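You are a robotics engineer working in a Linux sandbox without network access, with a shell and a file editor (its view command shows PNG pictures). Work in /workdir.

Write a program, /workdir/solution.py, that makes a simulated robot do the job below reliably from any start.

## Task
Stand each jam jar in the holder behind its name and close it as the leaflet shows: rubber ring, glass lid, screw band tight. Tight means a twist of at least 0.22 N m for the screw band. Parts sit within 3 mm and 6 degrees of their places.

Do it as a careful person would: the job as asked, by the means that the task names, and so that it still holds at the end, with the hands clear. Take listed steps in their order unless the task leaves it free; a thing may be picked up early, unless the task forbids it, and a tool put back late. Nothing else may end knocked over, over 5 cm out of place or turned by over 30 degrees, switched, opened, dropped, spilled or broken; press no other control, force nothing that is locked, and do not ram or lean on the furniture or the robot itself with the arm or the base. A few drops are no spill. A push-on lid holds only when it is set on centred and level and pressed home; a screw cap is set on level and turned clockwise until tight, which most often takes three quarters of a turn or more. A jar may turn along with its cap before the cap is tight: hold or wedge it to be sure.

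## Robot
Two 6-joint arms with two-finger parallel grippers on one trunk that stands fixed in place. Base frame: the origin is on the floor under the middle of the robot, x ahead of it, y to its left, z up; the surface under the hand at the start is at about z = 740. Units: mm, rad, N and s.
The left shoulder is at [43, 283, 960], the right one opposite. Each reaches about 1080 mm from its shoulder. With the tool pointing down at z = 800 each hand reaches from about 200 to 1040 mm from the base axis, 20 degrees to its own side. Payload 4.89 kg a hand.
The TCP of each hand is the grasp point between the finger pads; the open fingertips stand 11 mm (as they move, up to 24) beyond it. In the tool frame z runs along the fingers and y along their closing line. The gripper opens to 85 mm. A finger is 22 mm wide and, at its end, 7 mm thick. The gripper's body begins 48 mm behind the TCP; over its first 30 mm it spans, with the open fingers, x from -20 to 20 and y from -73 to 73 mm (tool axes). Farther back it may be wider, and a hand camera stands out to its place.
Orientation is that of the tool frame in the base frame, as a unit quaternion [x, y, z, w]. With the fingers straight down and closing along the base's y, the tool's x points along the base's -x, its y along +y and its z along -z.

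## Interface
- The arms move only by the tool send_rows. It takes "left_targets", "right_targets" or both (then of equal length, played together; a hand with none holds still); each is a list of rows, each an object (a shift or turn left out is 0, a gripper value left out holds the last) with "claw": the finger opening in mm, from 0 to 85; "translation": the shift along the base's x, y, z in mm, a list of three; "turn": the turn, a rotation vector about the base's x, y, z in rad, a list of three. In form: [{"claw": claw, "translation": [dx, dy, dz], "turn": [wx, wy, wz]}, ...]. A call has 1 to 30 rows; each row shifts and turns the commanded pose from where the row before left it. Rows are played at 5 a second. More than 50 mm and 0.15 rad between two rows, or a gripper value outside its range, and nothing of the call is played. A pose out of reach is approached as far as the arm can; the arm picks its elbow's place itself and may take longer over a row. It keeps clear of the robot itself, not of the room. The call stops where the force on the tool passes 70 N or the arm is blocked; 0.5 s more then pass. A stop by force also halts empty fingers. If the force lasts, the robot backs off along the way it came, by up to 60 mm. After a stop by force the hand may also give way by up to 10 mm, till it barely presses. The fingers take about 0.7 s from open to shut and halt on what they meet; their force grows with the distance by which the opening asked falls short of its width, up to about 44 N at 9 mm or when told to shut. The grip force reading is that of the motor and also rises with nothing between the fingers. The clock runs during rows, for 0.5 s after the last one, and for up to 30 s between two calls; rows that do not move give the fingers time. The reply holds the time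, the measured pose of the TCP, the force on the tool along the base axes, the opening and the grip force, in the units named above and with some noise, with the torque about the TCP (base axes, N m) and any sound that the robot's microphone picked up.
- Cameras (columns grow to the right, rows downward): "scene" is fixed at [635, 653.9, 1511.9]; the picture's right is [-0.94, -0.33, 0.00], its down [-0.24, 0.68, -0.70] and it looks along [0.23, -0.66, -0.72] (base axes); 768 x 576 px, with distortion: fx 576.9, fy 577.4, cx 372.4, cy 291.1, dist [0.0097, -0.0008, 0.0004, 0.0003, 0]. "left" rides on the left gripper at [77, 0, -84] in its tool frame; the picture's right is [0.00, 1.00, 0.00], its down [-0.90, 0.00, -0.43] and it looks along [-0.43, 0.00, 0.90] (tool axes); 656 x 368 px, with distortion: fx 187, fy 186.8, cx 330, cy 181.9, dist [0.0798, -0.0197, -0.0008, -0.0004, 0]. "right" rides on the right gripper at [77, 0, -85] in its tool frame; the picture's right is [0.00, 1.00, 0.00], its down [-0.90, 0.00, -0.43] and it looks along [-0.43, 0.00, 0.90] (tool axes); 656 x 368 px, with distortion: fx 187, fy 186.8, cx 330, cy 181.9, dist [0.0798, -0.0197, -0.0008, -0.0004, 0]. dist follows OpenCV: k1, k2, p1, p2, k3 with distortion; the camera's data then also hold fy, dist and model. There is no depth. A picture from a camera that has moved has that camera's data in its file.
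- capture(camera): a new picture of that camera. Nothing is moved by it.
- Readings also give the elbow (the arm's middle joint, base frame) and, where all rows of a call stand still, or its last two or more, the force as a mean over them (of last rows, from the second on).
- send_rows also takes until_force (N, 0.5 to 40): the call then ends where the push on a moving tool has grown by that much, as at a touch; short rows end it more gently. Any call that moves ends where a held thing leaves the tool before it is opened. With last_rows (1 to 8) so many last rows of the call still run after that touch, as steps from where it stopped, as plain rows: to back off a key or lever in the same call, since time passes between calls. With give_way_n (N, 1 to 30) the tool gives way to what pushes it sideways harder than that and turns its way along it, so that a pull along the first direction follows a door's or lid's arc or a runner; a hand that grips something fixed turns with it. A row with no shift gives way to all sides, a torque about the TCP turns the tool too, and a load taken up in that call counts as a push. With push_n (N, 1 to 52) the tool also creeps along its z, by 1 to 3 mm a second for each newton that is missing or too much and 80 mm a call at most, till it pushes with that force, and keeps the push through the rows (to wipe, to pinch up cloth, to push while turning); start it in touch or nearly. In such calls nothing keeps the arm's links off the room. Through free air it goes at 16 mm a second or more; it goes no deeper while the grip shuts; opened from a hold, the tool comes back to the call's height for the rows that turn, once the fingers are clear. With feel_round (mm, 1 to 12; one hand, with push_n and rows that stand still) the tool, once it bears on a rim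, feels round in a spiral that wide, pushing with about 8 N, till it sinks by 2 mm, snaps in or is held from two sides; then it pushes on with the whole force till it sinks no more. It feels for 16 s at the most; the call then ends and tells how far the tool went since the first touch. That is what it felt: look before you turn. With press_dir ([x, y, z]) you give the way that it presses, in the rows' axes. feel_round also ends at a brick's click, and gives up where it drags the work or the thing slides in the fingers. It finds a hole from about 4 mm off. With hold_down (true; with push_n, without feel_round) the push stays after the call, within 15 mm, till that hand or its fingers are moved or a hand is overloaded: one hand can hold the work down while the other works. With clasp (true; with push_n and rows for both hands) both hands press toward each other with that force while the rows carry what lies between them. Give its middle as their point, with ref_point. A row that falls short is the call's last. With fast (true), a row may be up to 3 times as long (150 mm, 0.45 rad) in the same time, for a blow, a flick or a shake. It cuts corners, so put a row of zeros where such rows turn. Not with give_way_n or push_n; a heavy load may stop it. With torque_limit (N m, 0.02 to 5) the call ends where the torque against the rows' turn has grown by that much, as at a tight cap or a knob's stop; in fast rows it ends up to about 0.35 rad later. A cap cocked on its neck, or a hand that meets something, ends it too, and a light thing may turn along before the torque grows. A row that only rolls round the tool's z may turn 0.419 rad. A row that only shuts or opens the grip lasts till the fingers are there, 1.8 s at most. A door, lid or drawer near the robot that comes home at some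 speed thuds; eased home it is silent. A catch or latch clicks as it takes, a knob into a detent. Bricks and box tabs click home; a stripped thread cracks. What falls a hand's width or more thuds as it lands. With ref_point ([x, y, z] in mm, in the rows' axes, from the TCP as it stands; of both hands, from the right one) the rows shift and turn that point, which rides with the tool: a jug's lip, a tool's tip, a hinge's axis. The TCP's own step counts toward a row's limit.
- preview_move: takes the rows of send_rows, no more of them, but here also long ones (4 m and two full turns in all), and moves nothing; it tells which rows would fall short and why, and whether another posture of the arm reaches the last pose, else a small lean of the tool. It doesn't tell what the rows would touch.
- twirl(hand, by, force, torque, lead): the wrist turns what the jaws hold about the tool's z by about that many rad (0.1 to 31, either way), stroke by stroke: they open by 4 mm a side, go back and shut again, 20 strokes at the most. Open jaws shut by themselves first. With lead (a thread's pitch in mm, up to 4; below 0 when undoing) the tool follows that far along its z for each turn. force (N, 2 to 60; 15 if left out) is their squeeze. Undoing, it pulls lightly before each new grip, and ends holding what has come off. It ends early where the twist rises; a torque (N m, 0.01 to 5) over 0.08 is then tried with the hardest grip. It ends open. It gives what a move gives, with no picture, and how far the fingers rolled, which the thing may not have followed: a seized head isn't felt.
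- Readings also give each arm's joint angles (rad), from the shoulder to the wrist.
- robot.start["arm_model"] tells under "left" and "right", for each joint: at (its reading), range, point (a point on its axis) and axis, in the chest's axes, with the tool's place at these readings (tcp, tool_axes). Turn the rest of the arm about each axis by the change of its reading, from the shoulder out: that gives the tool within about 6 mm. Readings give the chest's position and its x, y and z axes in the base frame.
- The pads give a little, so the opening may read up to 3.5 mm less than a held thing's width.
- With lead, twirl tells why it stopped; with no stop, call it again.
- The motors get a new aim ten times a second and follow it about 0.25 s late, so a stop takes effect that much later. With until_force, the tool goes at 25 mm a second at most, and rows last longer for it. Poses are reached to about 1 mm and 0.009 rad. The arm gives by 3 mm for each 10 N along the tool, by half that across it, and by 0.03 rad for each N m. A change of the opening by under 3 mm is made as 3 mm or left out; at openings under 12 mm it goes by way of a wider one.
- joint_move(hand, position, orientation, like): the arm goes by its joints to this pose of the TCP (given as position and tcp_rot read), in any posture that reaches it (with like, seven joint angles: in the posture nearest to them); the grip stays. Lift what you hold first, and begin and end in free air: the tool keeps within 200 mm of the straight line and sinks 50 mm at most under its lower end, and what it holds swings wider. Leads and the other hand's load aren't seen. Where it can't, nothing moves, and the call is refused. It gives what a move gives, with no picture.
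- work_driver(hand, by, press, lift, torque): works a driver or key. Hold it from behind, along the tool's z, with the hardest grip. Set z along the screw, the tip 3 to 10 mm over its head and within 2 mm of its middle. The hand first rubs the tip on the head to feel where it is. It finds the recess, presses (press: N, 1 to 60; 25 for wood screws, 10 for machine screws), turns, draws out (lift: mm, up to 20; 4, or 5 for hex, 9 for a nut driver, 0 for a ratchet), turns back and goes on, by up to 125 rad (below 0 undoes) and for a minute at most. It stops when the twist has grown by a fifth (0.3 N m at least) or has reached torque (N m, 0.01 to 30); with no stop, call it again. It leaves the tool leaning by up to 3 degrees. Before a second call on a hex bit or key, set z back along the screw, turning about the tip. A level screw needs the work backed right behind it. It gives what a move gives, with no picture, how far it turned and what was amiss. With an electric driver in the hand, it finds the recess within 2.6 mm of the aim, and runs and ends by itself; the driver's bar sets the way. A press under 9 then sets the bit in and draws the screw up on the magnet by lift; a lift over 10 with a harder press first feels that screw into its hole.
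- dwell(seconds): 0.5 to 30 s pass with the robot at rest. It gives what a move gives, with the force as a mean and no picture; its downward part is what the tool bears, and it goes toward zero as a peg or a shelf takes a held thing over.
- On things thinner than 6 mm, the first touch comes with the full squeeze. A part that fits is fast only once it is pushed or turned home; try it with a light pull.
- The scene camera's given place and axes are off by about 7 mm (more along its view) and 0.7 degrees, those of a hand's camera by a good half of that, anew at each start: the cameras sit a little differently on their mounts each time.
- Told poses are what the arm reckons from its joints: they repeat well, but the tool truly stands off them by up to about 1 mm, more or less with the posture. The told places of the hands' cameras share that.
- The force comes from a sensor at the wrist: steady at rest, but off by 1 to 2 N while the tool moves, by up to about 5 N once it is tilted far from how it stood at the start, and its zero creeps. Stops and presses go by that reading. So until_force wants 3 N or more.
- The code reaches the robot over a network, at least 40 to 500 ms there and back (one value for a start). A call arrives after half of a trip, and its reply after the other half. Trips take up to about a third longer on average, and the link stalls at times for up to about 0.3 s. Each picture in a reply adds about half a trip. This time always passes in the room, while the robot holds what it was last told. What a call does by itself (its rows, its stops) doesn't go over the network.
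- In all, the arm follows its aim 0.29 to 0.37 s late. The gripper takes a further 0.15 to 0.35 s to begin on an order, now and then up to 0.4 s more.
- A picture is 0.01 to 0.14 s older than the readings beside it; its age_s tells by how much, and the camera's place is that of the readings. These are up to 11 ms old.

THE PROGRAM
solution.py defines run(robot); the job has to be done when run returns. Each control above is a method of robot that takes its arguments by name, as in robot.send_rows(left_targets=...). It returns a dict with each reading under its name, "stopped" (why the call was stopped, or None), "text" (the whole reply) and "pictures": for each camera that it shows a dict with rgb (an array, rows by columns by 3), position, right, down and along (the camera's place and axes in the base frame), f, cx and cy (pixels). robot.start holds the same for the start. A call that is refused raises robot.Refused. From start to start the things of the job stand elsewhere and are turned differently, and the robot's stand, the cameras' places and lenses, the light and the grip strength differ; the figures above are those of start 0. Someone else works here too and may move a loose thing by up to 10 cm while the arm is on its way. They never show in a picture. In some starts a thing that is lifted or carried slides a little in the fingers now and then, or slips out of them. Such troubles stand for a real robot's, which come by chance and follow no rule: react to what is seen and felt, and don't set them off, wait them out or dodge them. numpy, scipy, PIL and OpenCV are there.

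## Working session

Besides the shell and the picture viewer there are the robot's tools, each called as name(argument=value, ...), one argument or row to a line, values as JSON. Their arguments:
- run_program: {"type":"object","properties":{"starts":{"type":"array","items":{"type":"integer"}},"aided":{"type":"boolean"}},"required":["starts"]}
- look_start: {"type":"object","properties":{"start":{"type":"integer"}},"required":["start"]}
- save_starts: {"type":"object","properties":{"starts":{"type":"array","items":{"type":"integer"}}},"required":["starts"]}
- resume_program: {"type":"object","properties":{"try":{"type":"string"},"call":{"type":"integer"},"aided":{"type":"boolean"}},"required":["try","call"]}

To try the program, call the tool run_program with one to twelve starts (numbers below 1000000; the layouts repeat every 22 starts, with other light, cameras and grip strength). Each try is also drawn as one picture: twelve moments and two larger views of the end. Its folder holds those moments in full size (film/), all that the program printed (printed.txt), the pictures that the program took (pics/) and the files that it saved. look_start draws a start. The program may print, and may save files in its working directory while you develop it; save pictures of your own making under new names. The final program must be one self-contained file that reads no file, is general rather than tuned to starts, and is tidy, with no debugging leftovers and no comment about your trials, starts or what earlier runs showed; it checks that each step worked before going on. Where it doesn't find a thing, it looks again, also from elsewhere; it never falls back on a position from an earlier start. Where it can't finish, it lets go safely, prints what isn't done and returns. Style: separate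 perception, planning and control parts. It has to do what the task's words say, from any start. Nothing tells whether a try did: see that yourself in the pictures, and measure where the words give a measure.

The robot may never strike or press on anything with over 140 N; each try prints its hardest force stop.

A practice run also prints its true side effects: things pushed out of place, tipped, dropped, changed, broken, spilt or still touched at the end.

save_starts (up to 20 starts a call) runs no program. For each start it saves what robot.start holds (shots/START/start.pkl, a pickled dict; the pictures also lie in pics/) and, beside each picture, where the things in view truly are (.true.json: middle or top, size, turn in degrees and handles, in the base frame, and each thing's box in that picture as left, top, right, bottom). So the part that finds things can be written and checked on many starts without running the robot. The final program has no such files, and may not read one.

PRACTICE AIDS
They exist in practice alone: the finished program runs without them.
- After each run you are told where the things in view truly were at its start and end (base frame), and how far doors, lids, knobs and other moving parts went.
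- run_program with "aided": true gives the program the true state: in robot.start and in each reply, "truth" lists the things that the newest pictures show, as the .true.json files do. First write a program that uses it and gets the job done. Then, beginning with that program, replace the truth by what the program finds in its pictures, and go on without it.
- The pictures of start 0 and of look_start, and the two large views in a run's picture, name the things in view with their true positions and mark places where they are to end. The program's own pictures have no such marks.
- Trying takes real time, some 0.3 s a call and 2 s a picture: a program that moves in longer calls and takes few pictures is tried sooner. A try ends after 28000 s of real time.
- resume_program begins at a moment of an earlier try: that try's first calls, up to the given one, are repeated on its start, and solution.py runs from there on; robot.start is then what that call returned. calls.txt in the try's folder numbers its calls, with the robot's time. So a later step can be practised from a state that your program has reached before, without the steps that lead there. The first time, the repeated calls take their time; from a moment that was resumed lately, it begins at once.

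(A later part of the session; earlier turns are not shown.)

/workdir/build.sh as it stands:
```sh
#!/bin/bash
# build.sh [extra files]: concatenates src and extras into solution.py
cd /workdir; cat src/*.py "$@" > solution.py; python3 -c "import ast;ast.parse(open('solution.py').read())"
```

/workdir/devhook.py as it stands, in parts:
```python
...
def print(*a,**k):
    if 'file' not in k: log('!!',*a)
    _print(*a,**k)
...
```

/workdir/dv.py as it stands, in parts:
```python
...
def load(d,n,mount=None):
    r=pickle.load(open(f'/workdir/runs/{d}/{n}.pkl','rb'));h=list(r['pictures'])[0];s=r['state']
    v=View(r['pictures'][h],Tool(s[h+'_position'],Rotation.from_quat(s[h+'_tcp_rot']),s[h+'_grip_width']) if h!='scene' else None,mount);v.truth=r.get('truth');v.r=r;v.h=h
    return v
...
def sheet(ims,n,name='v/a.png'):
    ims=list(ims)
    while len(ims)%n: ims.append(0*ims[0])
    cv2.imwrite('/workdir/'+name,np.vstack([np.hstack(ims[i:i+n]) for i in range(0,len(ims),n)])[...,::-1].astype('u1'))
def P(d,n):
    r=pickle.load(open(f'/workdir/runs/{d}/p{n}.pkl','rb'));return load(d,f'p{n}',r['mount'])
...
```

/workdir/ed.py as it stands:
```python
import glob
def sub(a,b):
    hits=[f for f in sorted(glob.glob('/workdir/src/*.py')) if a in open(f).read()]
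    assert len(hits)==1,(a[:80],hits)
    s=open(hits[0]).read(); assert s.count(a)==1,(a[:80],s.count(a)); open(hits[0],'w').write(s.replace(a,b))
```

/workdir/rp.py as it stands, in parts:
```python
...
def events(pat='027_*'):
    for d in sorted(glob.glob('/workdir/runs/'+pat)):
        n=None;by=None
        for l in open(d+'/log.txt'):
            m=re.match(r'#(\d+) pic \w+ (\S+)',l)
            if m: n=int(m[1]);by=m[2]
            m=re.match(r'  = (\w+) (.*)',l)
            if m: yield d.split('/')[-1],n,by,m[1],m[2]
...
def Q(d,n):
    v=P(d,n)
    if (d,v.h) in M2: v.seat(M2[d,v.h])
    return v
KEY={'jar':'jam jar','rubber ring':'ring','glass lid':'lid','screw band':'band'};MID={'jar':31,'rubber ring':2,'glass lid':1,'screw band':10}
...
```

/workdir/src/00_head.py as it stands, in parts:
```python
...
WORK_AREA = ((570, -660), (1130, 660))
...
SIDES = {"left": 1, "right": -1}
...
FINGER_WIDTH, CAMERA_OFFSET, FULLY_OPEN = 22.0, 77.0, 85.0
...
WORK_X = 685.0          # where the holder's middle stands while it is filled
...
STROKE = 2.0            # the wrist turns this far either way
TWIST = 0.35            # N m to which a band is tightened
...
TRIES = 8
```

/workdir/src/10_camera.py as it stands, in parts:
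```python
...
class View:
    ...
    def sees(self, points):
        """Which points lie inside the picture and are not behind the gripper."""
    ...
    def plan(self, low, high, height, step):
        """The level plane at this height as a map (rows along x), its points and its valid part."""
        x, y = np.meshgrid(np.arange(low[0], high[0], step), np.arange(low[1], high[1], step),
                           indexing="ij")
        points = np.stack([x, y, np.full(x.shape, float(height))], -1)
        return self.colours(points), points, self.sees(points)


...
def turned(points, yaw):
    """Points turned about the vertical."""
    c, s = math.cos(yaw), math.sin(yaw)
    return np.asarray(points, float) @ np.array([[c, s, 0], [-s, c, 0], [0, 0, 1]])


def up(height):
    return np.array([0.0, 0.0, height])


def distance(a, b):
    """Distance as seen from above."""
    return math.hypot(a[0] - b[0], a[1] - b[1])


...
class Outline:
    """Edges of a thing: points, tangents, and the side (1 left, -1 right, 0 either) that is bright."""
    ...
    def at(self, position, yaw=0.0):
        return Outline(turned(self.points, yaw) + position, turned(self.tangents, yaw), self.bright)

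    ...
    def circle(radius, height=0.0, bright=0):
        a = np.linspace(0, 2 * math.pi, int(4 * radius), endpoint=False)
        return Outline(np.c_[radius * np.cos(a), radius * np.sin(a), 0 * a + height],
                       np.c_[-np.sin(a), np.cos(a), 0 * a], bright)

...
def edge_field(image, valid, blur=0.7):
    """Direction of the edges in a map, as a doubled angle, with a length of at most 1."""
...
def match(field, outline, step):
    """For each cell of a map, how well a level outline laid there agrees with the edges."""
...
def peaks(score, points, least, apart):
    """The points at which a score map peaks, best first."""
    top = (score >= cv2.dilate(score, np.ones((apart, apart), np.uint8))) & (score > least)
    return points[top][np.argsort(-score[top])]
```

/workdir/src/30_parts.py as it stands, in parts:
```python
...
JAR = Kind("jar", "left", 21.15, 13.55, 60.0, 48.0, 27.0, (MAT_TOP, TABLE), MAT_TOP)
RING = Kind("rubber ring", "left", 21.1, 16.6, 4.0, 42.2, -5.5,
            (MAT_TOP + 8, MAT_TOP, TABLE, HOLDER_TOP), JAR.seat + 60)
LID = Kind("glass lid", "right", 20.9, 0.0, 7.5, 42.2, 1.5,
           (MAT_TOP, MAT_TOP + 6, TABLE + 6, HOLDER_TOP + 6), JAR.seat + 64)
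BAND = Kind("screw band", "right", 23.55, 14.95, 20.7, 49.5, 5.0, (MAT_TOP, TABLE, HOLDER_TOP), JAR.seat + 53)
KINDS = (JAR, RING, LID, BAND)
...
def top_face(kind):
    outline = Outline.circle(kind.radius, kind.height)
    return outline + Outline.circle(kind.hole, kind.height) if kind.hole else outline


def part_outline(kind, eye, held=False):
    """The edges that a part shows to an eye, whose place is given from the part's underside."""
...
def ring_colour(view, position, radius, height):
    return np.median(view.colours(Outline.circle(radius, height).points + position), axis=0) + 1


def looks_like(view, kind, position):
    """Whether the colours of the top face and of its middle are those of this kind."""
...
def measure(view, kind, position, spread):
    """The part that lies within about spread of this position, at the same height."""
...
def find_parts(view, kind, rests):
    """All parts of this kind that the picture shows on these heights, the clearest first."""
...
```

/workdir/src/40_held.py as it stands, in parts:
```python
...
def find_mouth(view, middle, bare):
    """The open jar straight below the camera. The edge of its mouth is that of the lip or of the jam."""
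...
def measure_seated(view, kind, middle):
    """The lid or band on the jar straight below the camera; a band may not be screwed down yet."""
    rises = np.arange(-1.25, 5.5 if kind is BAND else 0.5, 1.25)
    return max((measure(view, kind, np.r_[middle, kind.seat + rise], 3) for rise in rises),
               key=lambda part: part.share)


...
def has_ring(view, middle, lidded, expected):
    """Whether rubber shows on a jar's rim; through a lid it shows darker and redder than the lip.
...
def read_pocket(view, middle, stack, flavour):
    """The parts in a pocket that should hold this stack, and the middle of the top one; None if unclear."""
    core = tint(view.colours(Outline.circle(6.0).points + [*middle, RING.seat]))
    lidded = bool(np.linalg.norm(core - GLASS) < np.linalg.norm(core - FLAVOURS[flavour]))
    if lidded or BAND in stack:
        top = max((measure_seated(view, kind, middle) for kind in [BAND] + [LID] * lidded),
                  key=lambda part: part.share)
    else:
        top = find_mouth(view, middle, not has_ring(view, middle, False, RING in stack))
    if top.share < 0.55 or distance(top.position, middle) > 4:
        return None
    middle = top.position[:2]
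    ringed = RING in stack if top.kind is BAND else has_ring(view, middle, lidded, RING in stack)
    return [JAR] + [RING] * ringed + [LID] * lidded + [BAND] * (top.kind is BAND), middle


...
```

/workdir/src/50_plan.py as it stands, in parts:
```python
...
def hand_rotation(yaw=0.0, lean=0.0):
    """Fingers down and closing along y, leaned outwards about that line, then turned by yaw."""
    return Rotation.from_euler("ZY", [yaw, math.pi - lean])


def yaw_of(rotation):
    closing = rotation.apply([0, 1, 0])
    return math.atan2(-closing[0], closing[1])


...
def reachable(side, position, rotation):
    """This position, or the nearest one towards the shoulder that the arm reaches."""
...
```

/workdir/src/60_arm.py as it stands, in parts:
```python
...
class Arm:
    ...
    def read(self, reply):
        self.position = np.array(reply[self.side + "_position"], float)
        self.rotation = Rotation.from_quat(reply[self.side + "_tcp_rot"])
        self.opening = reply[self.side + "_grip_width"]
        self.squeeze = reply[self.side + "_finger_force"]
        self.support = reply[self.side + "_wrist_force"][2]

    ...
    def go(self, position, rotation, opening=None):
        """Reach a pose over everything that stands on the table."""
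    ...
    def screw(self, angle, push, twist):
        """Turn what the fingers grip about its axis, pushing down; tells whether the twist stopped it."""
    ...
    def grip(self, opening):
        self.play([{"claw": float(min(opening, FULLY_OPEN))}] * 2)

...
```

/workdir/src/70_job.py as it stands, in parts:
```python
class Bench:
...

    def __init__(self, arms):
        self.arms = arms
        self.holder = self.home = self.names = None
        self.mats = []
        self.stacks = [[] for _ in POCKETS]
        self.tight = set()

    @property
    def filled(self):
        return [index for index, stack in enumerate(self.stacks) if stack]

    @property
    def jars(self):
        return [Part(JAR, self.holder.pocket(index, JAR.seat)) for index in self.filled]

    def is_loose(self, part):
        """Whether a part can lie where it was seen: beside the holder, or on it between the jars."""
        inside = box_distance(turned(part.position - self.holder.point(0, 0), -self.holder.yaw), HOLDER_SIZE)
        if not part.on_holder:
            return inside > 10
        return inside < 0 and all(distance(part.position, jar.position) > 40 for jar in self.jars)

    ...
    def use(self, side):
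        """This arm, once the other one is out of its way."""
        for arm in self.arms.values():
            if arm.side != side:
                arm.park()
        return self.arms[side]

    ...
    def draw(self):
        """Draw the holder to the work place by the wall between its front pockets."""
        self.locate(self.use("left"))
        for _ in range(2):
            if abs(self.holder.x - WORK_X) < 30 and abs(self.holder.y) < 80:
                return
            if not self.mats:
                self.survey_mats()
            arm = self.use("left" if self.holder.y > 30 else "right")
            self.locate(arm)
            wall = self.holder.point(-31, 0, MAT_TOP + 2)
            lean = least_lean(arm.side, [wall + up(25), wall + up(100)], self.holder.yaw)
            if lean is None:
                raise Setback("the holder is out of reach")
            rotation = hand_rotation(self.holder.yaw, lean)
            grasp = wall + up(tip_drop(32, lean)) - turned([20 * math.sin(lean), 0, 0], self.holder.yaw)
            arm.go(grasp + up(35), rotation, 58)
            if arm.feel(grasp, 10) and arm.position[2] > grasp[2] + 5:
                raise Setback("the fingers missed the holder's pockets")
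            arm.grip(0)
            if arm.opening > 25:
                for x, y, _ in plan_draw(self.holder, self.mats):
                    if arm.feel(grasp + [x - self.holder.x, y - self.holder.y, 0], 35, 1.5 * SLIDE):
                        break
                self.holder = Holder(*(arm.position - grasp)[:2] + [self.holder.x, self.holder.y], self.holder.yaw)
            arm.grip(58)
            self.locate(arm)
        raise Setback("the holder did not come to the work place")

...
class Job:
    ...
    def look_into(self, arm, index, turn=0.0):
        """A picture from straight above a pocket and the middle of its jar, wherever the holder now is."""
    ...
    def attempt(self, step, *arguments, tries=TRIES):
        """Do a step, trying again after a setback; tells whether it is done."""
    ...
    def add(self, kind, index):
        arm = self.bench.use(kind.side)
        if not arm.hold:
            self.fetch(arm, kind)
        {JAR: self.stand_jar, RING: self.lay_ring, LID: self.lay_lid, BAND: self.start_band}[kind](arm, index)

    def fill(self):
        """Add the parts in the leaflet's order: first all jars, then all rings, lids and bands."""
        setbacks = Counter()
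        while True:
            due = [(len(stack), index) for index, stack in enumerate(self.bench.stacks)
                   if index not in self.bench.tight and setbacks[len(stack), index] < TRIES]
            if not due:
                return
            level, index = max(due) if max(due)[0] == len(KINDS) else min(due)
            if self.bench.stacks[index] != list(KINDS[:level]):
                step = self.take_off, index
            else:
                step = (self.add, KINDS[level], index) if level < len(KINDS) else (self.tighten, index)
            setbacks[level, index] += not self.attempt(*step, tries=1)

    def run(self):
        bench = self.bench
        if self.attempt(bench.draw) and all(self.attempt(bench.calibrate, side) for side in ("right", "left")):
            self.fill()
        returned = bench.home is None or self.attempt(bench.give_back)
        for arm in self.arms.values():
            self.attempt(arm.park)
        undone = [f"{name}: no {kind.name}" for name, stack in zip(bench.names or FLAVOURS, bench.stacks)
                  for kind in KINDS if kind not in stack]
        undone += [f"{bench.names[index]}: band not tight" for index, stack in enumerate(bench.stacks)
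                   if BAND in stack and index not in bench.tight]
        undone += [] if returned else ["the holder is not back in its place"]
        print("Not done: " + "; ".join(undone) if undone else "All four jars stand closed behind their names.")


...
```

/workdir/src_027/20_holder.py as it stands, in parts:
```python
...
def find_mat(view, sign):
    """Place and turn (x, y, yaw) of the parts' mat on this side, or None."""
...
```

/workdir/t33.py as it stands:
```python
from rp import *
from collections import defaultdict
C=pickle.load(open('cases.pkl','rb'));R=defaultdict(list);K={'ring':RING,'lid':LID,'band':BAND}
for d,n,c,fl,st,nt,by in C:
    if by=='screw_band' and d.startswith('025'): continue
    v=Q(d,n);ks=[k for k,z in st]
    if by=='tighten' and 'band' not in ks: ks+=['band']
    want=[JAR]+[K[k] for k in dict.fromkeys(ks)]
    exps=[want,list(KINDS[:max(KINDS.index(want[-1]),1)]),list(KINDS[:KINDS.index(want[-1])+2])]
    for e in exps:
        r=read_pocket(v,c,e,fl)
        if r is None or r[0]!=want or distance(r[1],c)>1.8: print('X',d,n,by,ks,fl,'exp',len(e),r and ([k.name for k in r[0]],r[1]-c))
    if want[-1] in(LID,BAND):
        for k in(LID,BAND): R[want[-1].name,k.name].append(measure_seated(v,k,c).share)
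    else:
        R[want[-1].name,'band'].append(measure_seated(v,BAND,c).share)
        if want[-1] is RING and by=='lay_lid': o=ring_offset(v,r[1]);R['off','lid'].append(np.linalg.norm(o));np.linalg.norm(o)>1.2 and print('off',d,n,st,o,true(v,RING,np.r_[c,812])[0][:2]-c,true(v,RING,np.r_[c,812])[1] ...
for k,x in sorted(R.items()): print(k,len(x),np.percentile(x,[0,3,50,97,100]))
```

```bash
cd /workdir
python3 - <<'E'
from ed import sub
sub('''until it resists with the full twist, twice over."""''','''until it resists a fresh stroke at once with the full twist."""''')
sub("        for _ in range(5):\n            arm.grip(BAND.width - 9)","        for _ in range(6):\n            arm.grip(BAND.width - 9)")
sub("tight = arm.screw(-2 * STROKE, 4, TWIST) and arm.screw(-0.3, 4, TWIST)","tight = arm.screw(-2 * STROKE, 4, TWIST) and arm.yaw > STROKE - 0.6")
E
cat > t36.py <<'E'
from rp import *
import os
for d in sorted(glob.glob('/workdir/runs/'+sys.argv[1])):
    prev=None
    for n in sorted(int(os.path.basename(f)[1:-4]) for f in glob.glob(d+'/p*.pkl')):
        r=pickle.load(open(f'{d}/p{n}.pkl','rb'));T=r.get('truth') or []
        cur=[(t['name'],np.array(t['centre']),t['yaw'],t['tilt']) for t in T]
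        tcp=[np.array(r['state'][s+'_position']) for s in SIDES]
        if prev:
            for nm,c,y,ti in cur:
                old=[o for o in prev[2] if o[0]==nm]
                if not old or min(np.linalg.norm(c-p) for p in tcp)<45 and c[2]>(790 if 'jar' in nm else 775): continue
                if c[2]>800 or ('jam jar' in nm and c[0]<800 and abs(c[1])<130): continue
                o=min(old,key=lambda o:np.linalg.norm(o[1]-c))
                if np.linalg.norm(o[1]-c)>8 and (len(old)==len([x for x in cur if x[0]==nm])) and not ('holder' in nm and r['by'][2] in('draw','give_back') and prev[1][2] in('draw','give_back') and abs(c[0]-o[1][0])>20 and abs(c[1]-o[1][1])<45):
                    print(os.path.basename(d),prev[0],n,r['state']['t'],'/'.join(prev[1][1:]),'->','/'.join(r['by'][1:]),nm,o[1],c,y-o[2],ti)
        prev=(n,r['by'],cur)
E
python3 t36.py '02[57]_*' | grep -v "start9\|start20 [5-9]" | cut -c1-190 | head -40
```

```text
025_start0 82 90 179.2 fetch/add -> search/fetch gooseberry jam jar [942. 316. 783.] [932. 368. 783.] 23.0 0
025_start0 248 251 479.9 still_holds/check_hold -> look_into/lay_ring rubber ring [860. 310. 783.] [860. 310. 762.] 0.0 0
025_start0 344 353 664.5 fetch/add -> still_holds/check_hold rubber ring [826. -49. 742.] [826. -49. 766.] 0.0 180
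025_start0 625 635 1282.3 locate/give_back -> survey_mats/give_back strawberry jam jar [745.  42. 783.] [826.  43. 783.] 0.0 0
025_start0 625 635 1282.3 locate/give_back -> survey_mats/give_back apricot jam jar [750. -40. 783.] [832. -39. 783.] 0.0 0
025_start0 640 650 1320.2 locate/give_back -> survey_mats/give_back strawberry jam jar [826.  43. 783.] [915.  43. 783.] 0.0 0
025_start0 640 650 1320.2 locate/give_back -> survey_mats/give_back apricot jam jar [832. -39. 783.] [921. -39. 783.] 0.0 0
025_start0 640 650 1320.2 locate/give_back -> survey_mats/give_back plum jam jar [746.  37. 783.] [835.  36. 783.] 0.0 0
025_start0 640 650 1320.2 locate/give_back -> survey_mats/give_back gooseberry jam jar [752. -44. 783.] [841. -45. 783.] 0.0 0
025_start13 242 253 467.4 look_into/lay_ring -> look_into/lay_ring rubber ring [658.  32. 814.] [669.  -4. 786.] -95.0 136
025_start13 567 577 1144.0 locate/give_back -> survey_mats/give_back strawberry jam jar [734.  55. 783.] [832.  63. 783.] 0.0 0
025_start13 567 577 1144.0 locate/give_back -> survey_mats/give_back apricot jam jar [757. -24. 783.] [855. -16. 783.] 0.0 0
025_start13 567 577 1144.0 locate/give_back -> survey_mats/give_back rubber ring [757. -24. 814.] [768.   1. 784.] -97.0 141
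025_start13 582 592 1181.6 locate/give_back -> survey_mats/give_back strawberry jam jar [832.  63. 783.] [938.  67. 783.] 0.0 0
025_start13 582 592 1181.6 locate/give_back -> survey_mats/give_back apricot jam jar [855. -16. 783.] [961. -12. 783.] 0.0 0
025_start13 582 592 1181.6 locate/give_back -> survey_mats/give_back plum jam jar [755.  40. 783.] [862.  44. 783.] 0.0 0
025_start13 582 592 1181.6 locate/give_back -> survey_mats/give_back gooseberry jam jar [779. -39. 783.] [885. -35. 783.] -1.0 0
025_start13 582 592 1181.6 locate/give_back -> survey_mats/give_back rubber ring [855. -16. 814.] [874.   5. 784.] -98.0 141
025_start2 117 121 221.8 still_holds/check_hold -> search/fetch gooseberry jam jar [931. 373. 807.] [917. 371. 783.] -5.0 0
025_start2 145 147 264.9 search/fetch -> fetch/add gooseberry jam jar [917. 371. 783.] [904. 428. 783.] 10.0 0
025_start2 611 620 1118.2 locate/give_back -> survey_mats/give_back strawberry jam jar [744.  74. 783.] [851.  85. 783.] 0.0 0
025_start2 611 620 1118.2 locate/give_back -> survey_mats/give_back apricot jam jar [753.  -7. 783.] [860.   3. 783.] -1.0 0
025_start2 626 634 1152.8 locate/give_back -> locate/give_back strawberry jam jar [851.  85. 783.] [966.  95. 783.] 0.0 0
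025_start2 626 634 1152.8 locate/give_back -> locate/give_back apricot jam jar [860.   3. 783.] [975.  14. 783.] 0.0 0
025_start2 626 634 1152.8 locate/give_back -> locate/give_back plum jam jar [771.  76. 783.] [887.  87. 783.] -1.0 0
025_start2 626 634 1152.8 locate/give_back -> locate/give_back gooseberry jam jar [780.  -6. 783.] [895.   5. 783.] -1.0 0
027_start10 560 568 1263.9 locate/give_back -> locate/give_back strawberry jam jar [749.  40. 783.] [853.  32. 783.] 0.0 0
027_start10 560 568 1263.9 locate/give_back -> locate/give_back apricot jam jar [748. -42. 783.] [853. -51. 783.] 0.0 0
027_start10 568 576 1287.7 locate/give_back -> locate/give_back strawberry jam jar [853.  32. 783.] [963.  20. 783.] 0.0 0
027_start10 568 576 1287.7 locate/give_back -> locate/give_back apricot jam jar [853. -51. 783.] [963. -62. 783.] 0.0 0
027_start10 568 576 1287.7 locate/give_back -> locate/give_back plum jam jar [773.  32. 783.] [883.  20. 783.] -1.0 0
027_start10 568 576 1287.7 locate/give_back -> locate/give_back gooseberry jam jar [773. -51. 783.] [883. -62. 783.] -1.0 0
027_start11 51 53 96.2 search/choose -> choose/fetch strawberry jam jar [903. 239. 783.] [887. 264. 783.] 4.0 0
027_start11 188 194 307.2 still_holds/put_back -> search/choose rubber ring [830. 327. 762.] [839. 407. 762.] -1.0 0
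027_start11 215 221 346.1 still_holds/put_back -> search/choose rubber ring [822. 248. 762.] [813. 168. 762.] 0.0 0
027_start11 234 240 374.5 still_holds/put_back -> search/choose rubber ring [830. 327. 762.] [823. 248. 762.] 0.0 0
027_start11 261 267 415.4 still_holds/put_back -> search/choose rubber ring [823. 248. 762.] [830. 327. 762.] -1.0 0
027_start11 303 309 473.9 still_holds/put_back -> search/choose rubber ring [823. 248. 762.] [813. 167. 762.] 2.0 0
027_start11 328 334 513.5 still_holds/put_back -> search/choose rubber ring [830. 327. 762.] [839. 407. 762.] 1.0 0
027_start11 396 402 614.1 still_holds/put_back -> search/choose rubber ring [839. 407. 762.] [830. 327. 762.] 0.0 0
```

```bash
cd /workdir; cat > t36.py <<'E'
# holder poses over time (changes only), and thefts of jars/lids/bands on their mats
from rp import *
import os
for d in sorted(glob.glob('/workdir/runs/'+sys.argv[1])):
    out=[];last=None
    for n in sorted(int(os.path.basename(f)[1:-4]) for f in glob.glob(d+'/p*.pkl')):
        r=pickle.load(open(f'{d}/p{n}.pkl','rb'));H=[t for t in r.get('truth') or [] if 'holder' in t['name']]
        if 'give_back' in r['by']: break
        if H and (last is None or distance(H[0]['centre'],last)>3):
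            last=H[0]['centre'];out.append(f"{r['state']['t']:.0f}s/{r['by'][2]}:({last[0]:.0f},{last[1]:.0f},{H[0]['yaw']+90:.0f})")
    print(os.path.basename(d),*out)
E
python3 t36.py '02[57]_*' | cut -c1-200
```

```text
025_start0 5s/draw:(877,-1,4) 47s/draw:(698,-2,4)
025_start13 5s/draw:(909,-4,16) 49s/draw:(698,2,16)
025_start2 5s/draw:(924,56,7) 50s/draw:(699,28,6)
027_start10 5s/draw:(916,-22,-1) 51s/draw:(699,-1,-1)
027_start11 6s/draw:(902,-6,2) 43s/draw:(699,0,3)
027_start12 5s/draw:(892,-10,11) 43s/draw:(700,0,12)
027_start14 6s/draw:(930,7,-3) 47s/draw:(698,-4,-2)
027_start15 4s/draw:(871,-4,-2) 41s/draw:(698,-1,-2)
027_start18 5s/draw:(941,-20,4) 44s/draw:(702,-6,4)
027_start20 6s/draw:(874,78,-2) 53s/draw:(698,61,-2)
027_start3 5s/draw:(884,-13,6) 42s/draw:(701,-20,5)
027_start4 4s/draw:(899,-5,11) 41s/draw:(699,4,11)
027_start6 5s/draw:(910,-7,-10) 47s/draw:(699,-8,-10)
027_start7 6s/draw:(880,-18,-6) 48s/draw:(699,-6,-6)
027_start9 5s/draw:(914,17,-6) 45s/draw:(699,-4,-7)
```

```bash
cd /workdir; python3 - <<'E'
from ed import sub
sub('''    if lidded or BAND in stack:
        top = max((measure_seated(view, kind, middle) for kind in [BAND] + [LID] * lidded),
                  key=lambda part: part.share)
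    else:
        top = find_mouth(view, middle, not has_ring(view, middle, False, RING in stack))
''','''    kinds = [LID] * lidded + [BAND] * (BAND in stack or (lidded and LID in stack))
    top = max((measure_seated(view, kind, middle) for kind in kinds), key=lambda part: part.share, default=None)
    if top is None or (stack[-1] in (JAR, RING) and top.share < 0.7):
        lidded, top = False, find_mouth(view, middle, not has_ring(view, middle, False, RING in stack))
''')
sub('''    def is_loose(self, part):''','''    @property
    def at_work_place(self):
        return abs(self.holder.x - WORK_X) < 30 and abs(self.holder.y) < 80

    def is_loose(self, part):''')
sub("            if abs(self.holder.x - WORK_X) < 30 and abs(self.holder.y) < 80:\n","            if self.at_work_place:\n")
a=open('src/70_job.py').read()
i=a.index("    def fill(self):");j=a.index("        returned = bench.home is None")
a=a[:i]+'''    def next_step(self, index):
        bench, stack = self.bench, self.bench.stacks[index]
        if not bench.at_work_place and min(bench.filled, default=2) >= 2:
            return (bench.draw,)
        if stack != list(KINDS[:len(stack)]):
            return self.take_off, index
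        return (self.tighten, index) if BAND in stack else (self.add, KINDS[len(stack)], index)

    def fill(self):
        """Add the parts in the leaflet's order: first all jars, then all rings, lids and bands."""
        setbacks = Counter()
        while due := [(len(stack), index) for index, stack in enumerate(self.bench.stacks)
                      if index not in self.bench.tight and setbacks[len(stack), index] < TRIES]:
            level, index = max(due) if max(due)[0] == len(KINDS) else min(due)
            setbacks[level, index] += not self.attempt(*self.next_step(index), tries=1)

    def inspect(self):
        """Look whether the closed jars are all still in their pockets."""
        for index in sorted(self.bench.tight):
            self.look_into(self.bench.use(BAND.side), index)

    def run(self):
        bench = self.bench
        if self.attempt(bench.draw) and all(self.attempt(bench.calibrate, side) for side in ("right", "left")):
            self.fill()
            if not self.attempt(self.inspect, tries=1):
                self.fill()
'''+a[j:]
open('src/70_job.py','w').write(a)
E
python3 t33.py | grep -c "^X"
cat > t37.py <<'E'
# find_parts / find_mat regression on search pictures
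from rp import *
import os
from collections import defaultdict
S=Counter();seen=set()
for d,n,by,f,t in events(sys.argv[1]):
    if d in('027_start20','027_start9','027_start6','027_start18'): 
        if f!='find_mat' or n>20: continue
    if f=='find_mat' and n<20:
        v=P(d,n);m=find_mat(v,SIDES[v.h]);old=np.array([float(x) for x in t.strip('[]').split()]) if t!='None' else None
        if m is None or old is None or np.abs(m-old).max()>2: print('mat',d,n,m,old)
        S['mat']+=1
    if f!='find_parts' or (d,n) in seen: continue
    seen.add((d,n));k=[k for k in KINDS if t.startswith(k.name)][0]
    S[d,k.name]+=1
    if S[d,k.name] not in(1,3) or (d=='027_start14' and k.side=='right'): continue
    v=Q(d,n);parts=find_parts(v,k,k.rests)
    T=[np.array(x['centre'])-up(MID[k.name]) for x in v.truth if KEY[k.name] in x['name'] and x['centre'][2]<790 and not(k is JAR and x['centre'][0]<800)]
    T=[p for p in T if v.sees(Outline.circle(22,k.height).points+p).all()]
    for p in T:
        e=min([np.linalg.norm(q.position-p) for q in parts],default=99);S['true',k.name]+=1
        if e>4: print('miss',d,n,k.name,p,round(e))
    for q in parts:
        allT=[np.array(x['centre']) for x in v.truth if KEY[k.name] in x['name']]
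        if min([distance(q.position,p) for p in allT],default=99)>12 and not(k is BAND and len(v.truth)==16): print('false',d,n,k.name,q.position,round(q.share,2))
print({k:c for k,c in S.items() if k=='mat' or k[0]=='true'})
E
time python3 t37.py '027_*' | cut -c1-150 | tail -40
```

```text
0
false 027_start10 159 rubber ring [741.89   5.74 760.  ] 0.51
false 027_start10 218 rubber ring [741.8    5.47 760.  ] 0.63
false 027_start10 277 glass lid [ 985.93 -556.68  776.  ] 0.72
miss 027_start11 79 jar [887. 264. 752.] 105
mat 027_start12 8 [ 863.04 -285.74    0.03] [ 865.54 -284.62    0.03]
false 027_start14 109 jar [828.56 310.95 740.  ] 0.58
false 027_start14 109 jar [842.46 165.73 740.  ] 0.55
false 027_start14 268 rubber ring [747.39  -0.86 760.  ] 0.51
false 027_start15 184 rubber ring [742.27 -19.88 740.  ] 0.67
false 027_start15 226 rubber ring [745.77   1.89 760.  ] 0.51
miss 027_start3 523 glass lid [ 857. -405.  752.] 7
false 027_start7 109 jar [826.97 373.68 740.  ] 0.55
{'mat': 24, ('true', 'jar'): 51, ('true', 'rubber ring'): 55, ('true', 'glass lid'): 41, ('true', 'screw band'): 27}
real	0m32.168s
user	0m30.780s
sys	0m1.805s
```

```bash
cd /workdir; python3 - <<'E'
from rp import *
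v=Q('027_start11',79);p=np.array([887,264,752.]);m=measure(v,JAR,p,6);print(m.position,m.share,looks_like(v,JAR,m.position),ring_colour(v,m.position,19,60),v.origin,[ (t['name'],t['centre']) for t in v.truth if 'jam jar' in t['name']])
print([(q.position,q.share) for q in find_parts(v,JAR,JAR.rests)])
step=1.5;low = np.maximum(WORK_AREA[0], view.origin[:2] - [200, 300]) if 0 else np.maximum(WORK_AREA[0], v.origin[:2] - [200, 300]);high=np.minimum(WORK_AREA[1], v.origin[:2] + [300, 300])
image, points, valid = v.plan(low, high, 812, step);score = match(edge_field(image, valid), top_face(JAR), step)
print(peaks(score,points,0.2,15)[:14],np.sort(score[(score >= cv2.dilate(score, np.ones((15,15), np.uint8)))])[::-1][:14])
sheet([draw(v,part_outline(JAR,v.origin-m.position).at(m.position),4,500)],1)
E
```

```text
[886.61 264.75 752.  ] 0.5243243243243243 True [216.26 227.23 207.07] [ 818.72  270.67 1031.54] [('strawberry jam jar', [887.0, 264.0, 783.0]), ('apricot jam jar', [895.0, 159.0, 783.0]), ('plum jam jar', [938.0, 387.0, 783.0]), ('gooseberry jam jar', [671.0, -42.0, 783.0])]
[(array([939.38, 387.62, 752.  ]), np.float64(0.8393782383419689)), (array([894.51, 158.94, 752.  ]), np.float64(0.6839378238341969))]
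[[ 834.72  380.17  812.  ]
 [ 812.22  185.17  812.  ]
 [ 935.22  383.17  812.  ]
 [ 891.72  164.17  812.  ]
 [ 825.72  318.67  812.  ]
 [ 818.22  252.67  812.  ]
 [ 885.72  266.17  812.  ]
 [ 906.72  362.17  812.  ]
 [1002.72  527.17  812.  ]
 [ 855.72  222.67  812.  ]
 [ 881.22  528.67  812.  ]
 [ 879.72  516.67  812.  ]
 [ 801.72  563.17  812.  ]
 [ 866.22  179.17  812.  ]] [0.78 0.67 0.63 0.61 0.61 0.56 0.55 0.33 0.29 0.28 0.24 0.24 0.24 0.23]
```

View /workdir/v/a.png

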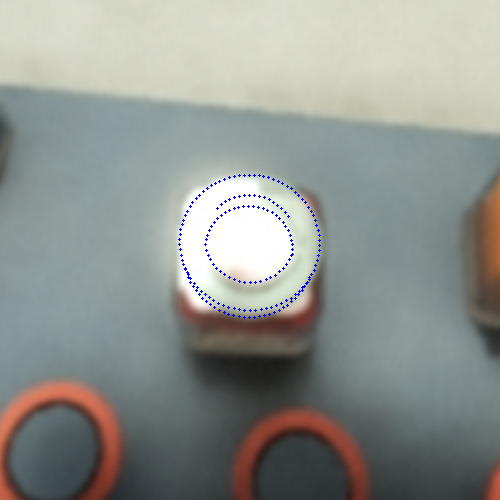

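```bash
cd /workdir; python3 - <<'E'
from ed import sub
sub('''        station = part.position + [CAMERA_OFFSET * part.on_holder, 0, kind.height + 53]
''','''        yaw = (0.0, 0.8, -0.8)[earlier % 3]
        station = part.position + turned([CAMERA_OFFSET * part.on_holder, 0, kind.height + 53], yaw)
''')
sub("arm.go(reachable(arm.side, station, hand_rotation()), hand_rotation())\n        part =","arm.go(reachable(arm.side, station, hand_rotation(yaw)), hand_rotation(yaw))\n        part =")
sub('''        for _ in range(3):
            rotation = hand_rotation(bench.holder.yaw + turn''','''        for aside in (0, 0, 20, -20):
            rotation = hand_rotation(bench.holder.yaw + turn''')
sub("+ turned([CAMERA_OFFSET, 0, 0], yaw_of(rotation)))","+ turned([CAMERA_OFFSET, aside, 0], yaw_of(rotation)))")
sub('''            least = 0.55 if kind is JAR else 0.4 if kind is RING and not part.on_holder else 0.7
''','''            least = {JAR: 0.55, RING: 0.4}.get(kind, 0.7) if rest == kind.rests[0] else 0.68
''')
E
./build.sh devhook.py; python3 t37.py '027_*' | cut -c1-150 | tail -12; cp -r src src_031
```

```text
false 027_start10 159 rubber ring [741.89   5.74 760.  ] 0.51
false 027_start10 218 rubber ring [741.8    5.47 760.  ] 0.63
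false 027_start10 277 glass lid [ 985.93 -556.68  776.  ] 0.72
miss 027_start11 79 jar [887. 264. 752.] 105
mat 027_start12 8 [ 863.04 -285.74    0.03] [ 865.54 -284.62    0.03]
false 027_start14 268 rubber ring [747.39  -0.86 760.  ] 0.51
false 027_start15 184 rubber ring [744.55   4.27 760.  ] 0.45
false 027_start15 226 rubber ring [745.77   1.89 760.  ] 0.51
miss 027_start3 523 glass lid [ 857. -405.  752.] 7
false 027_start4 471 glass lid [1091.74 -163.57  776.  ] 0.69
{'mat': 24, ('true', 'jar'): 51, ('true', 'rubber ring'): 55, ('true', 'glass lid'): 41, ('true', 'screw band'): 27}
```

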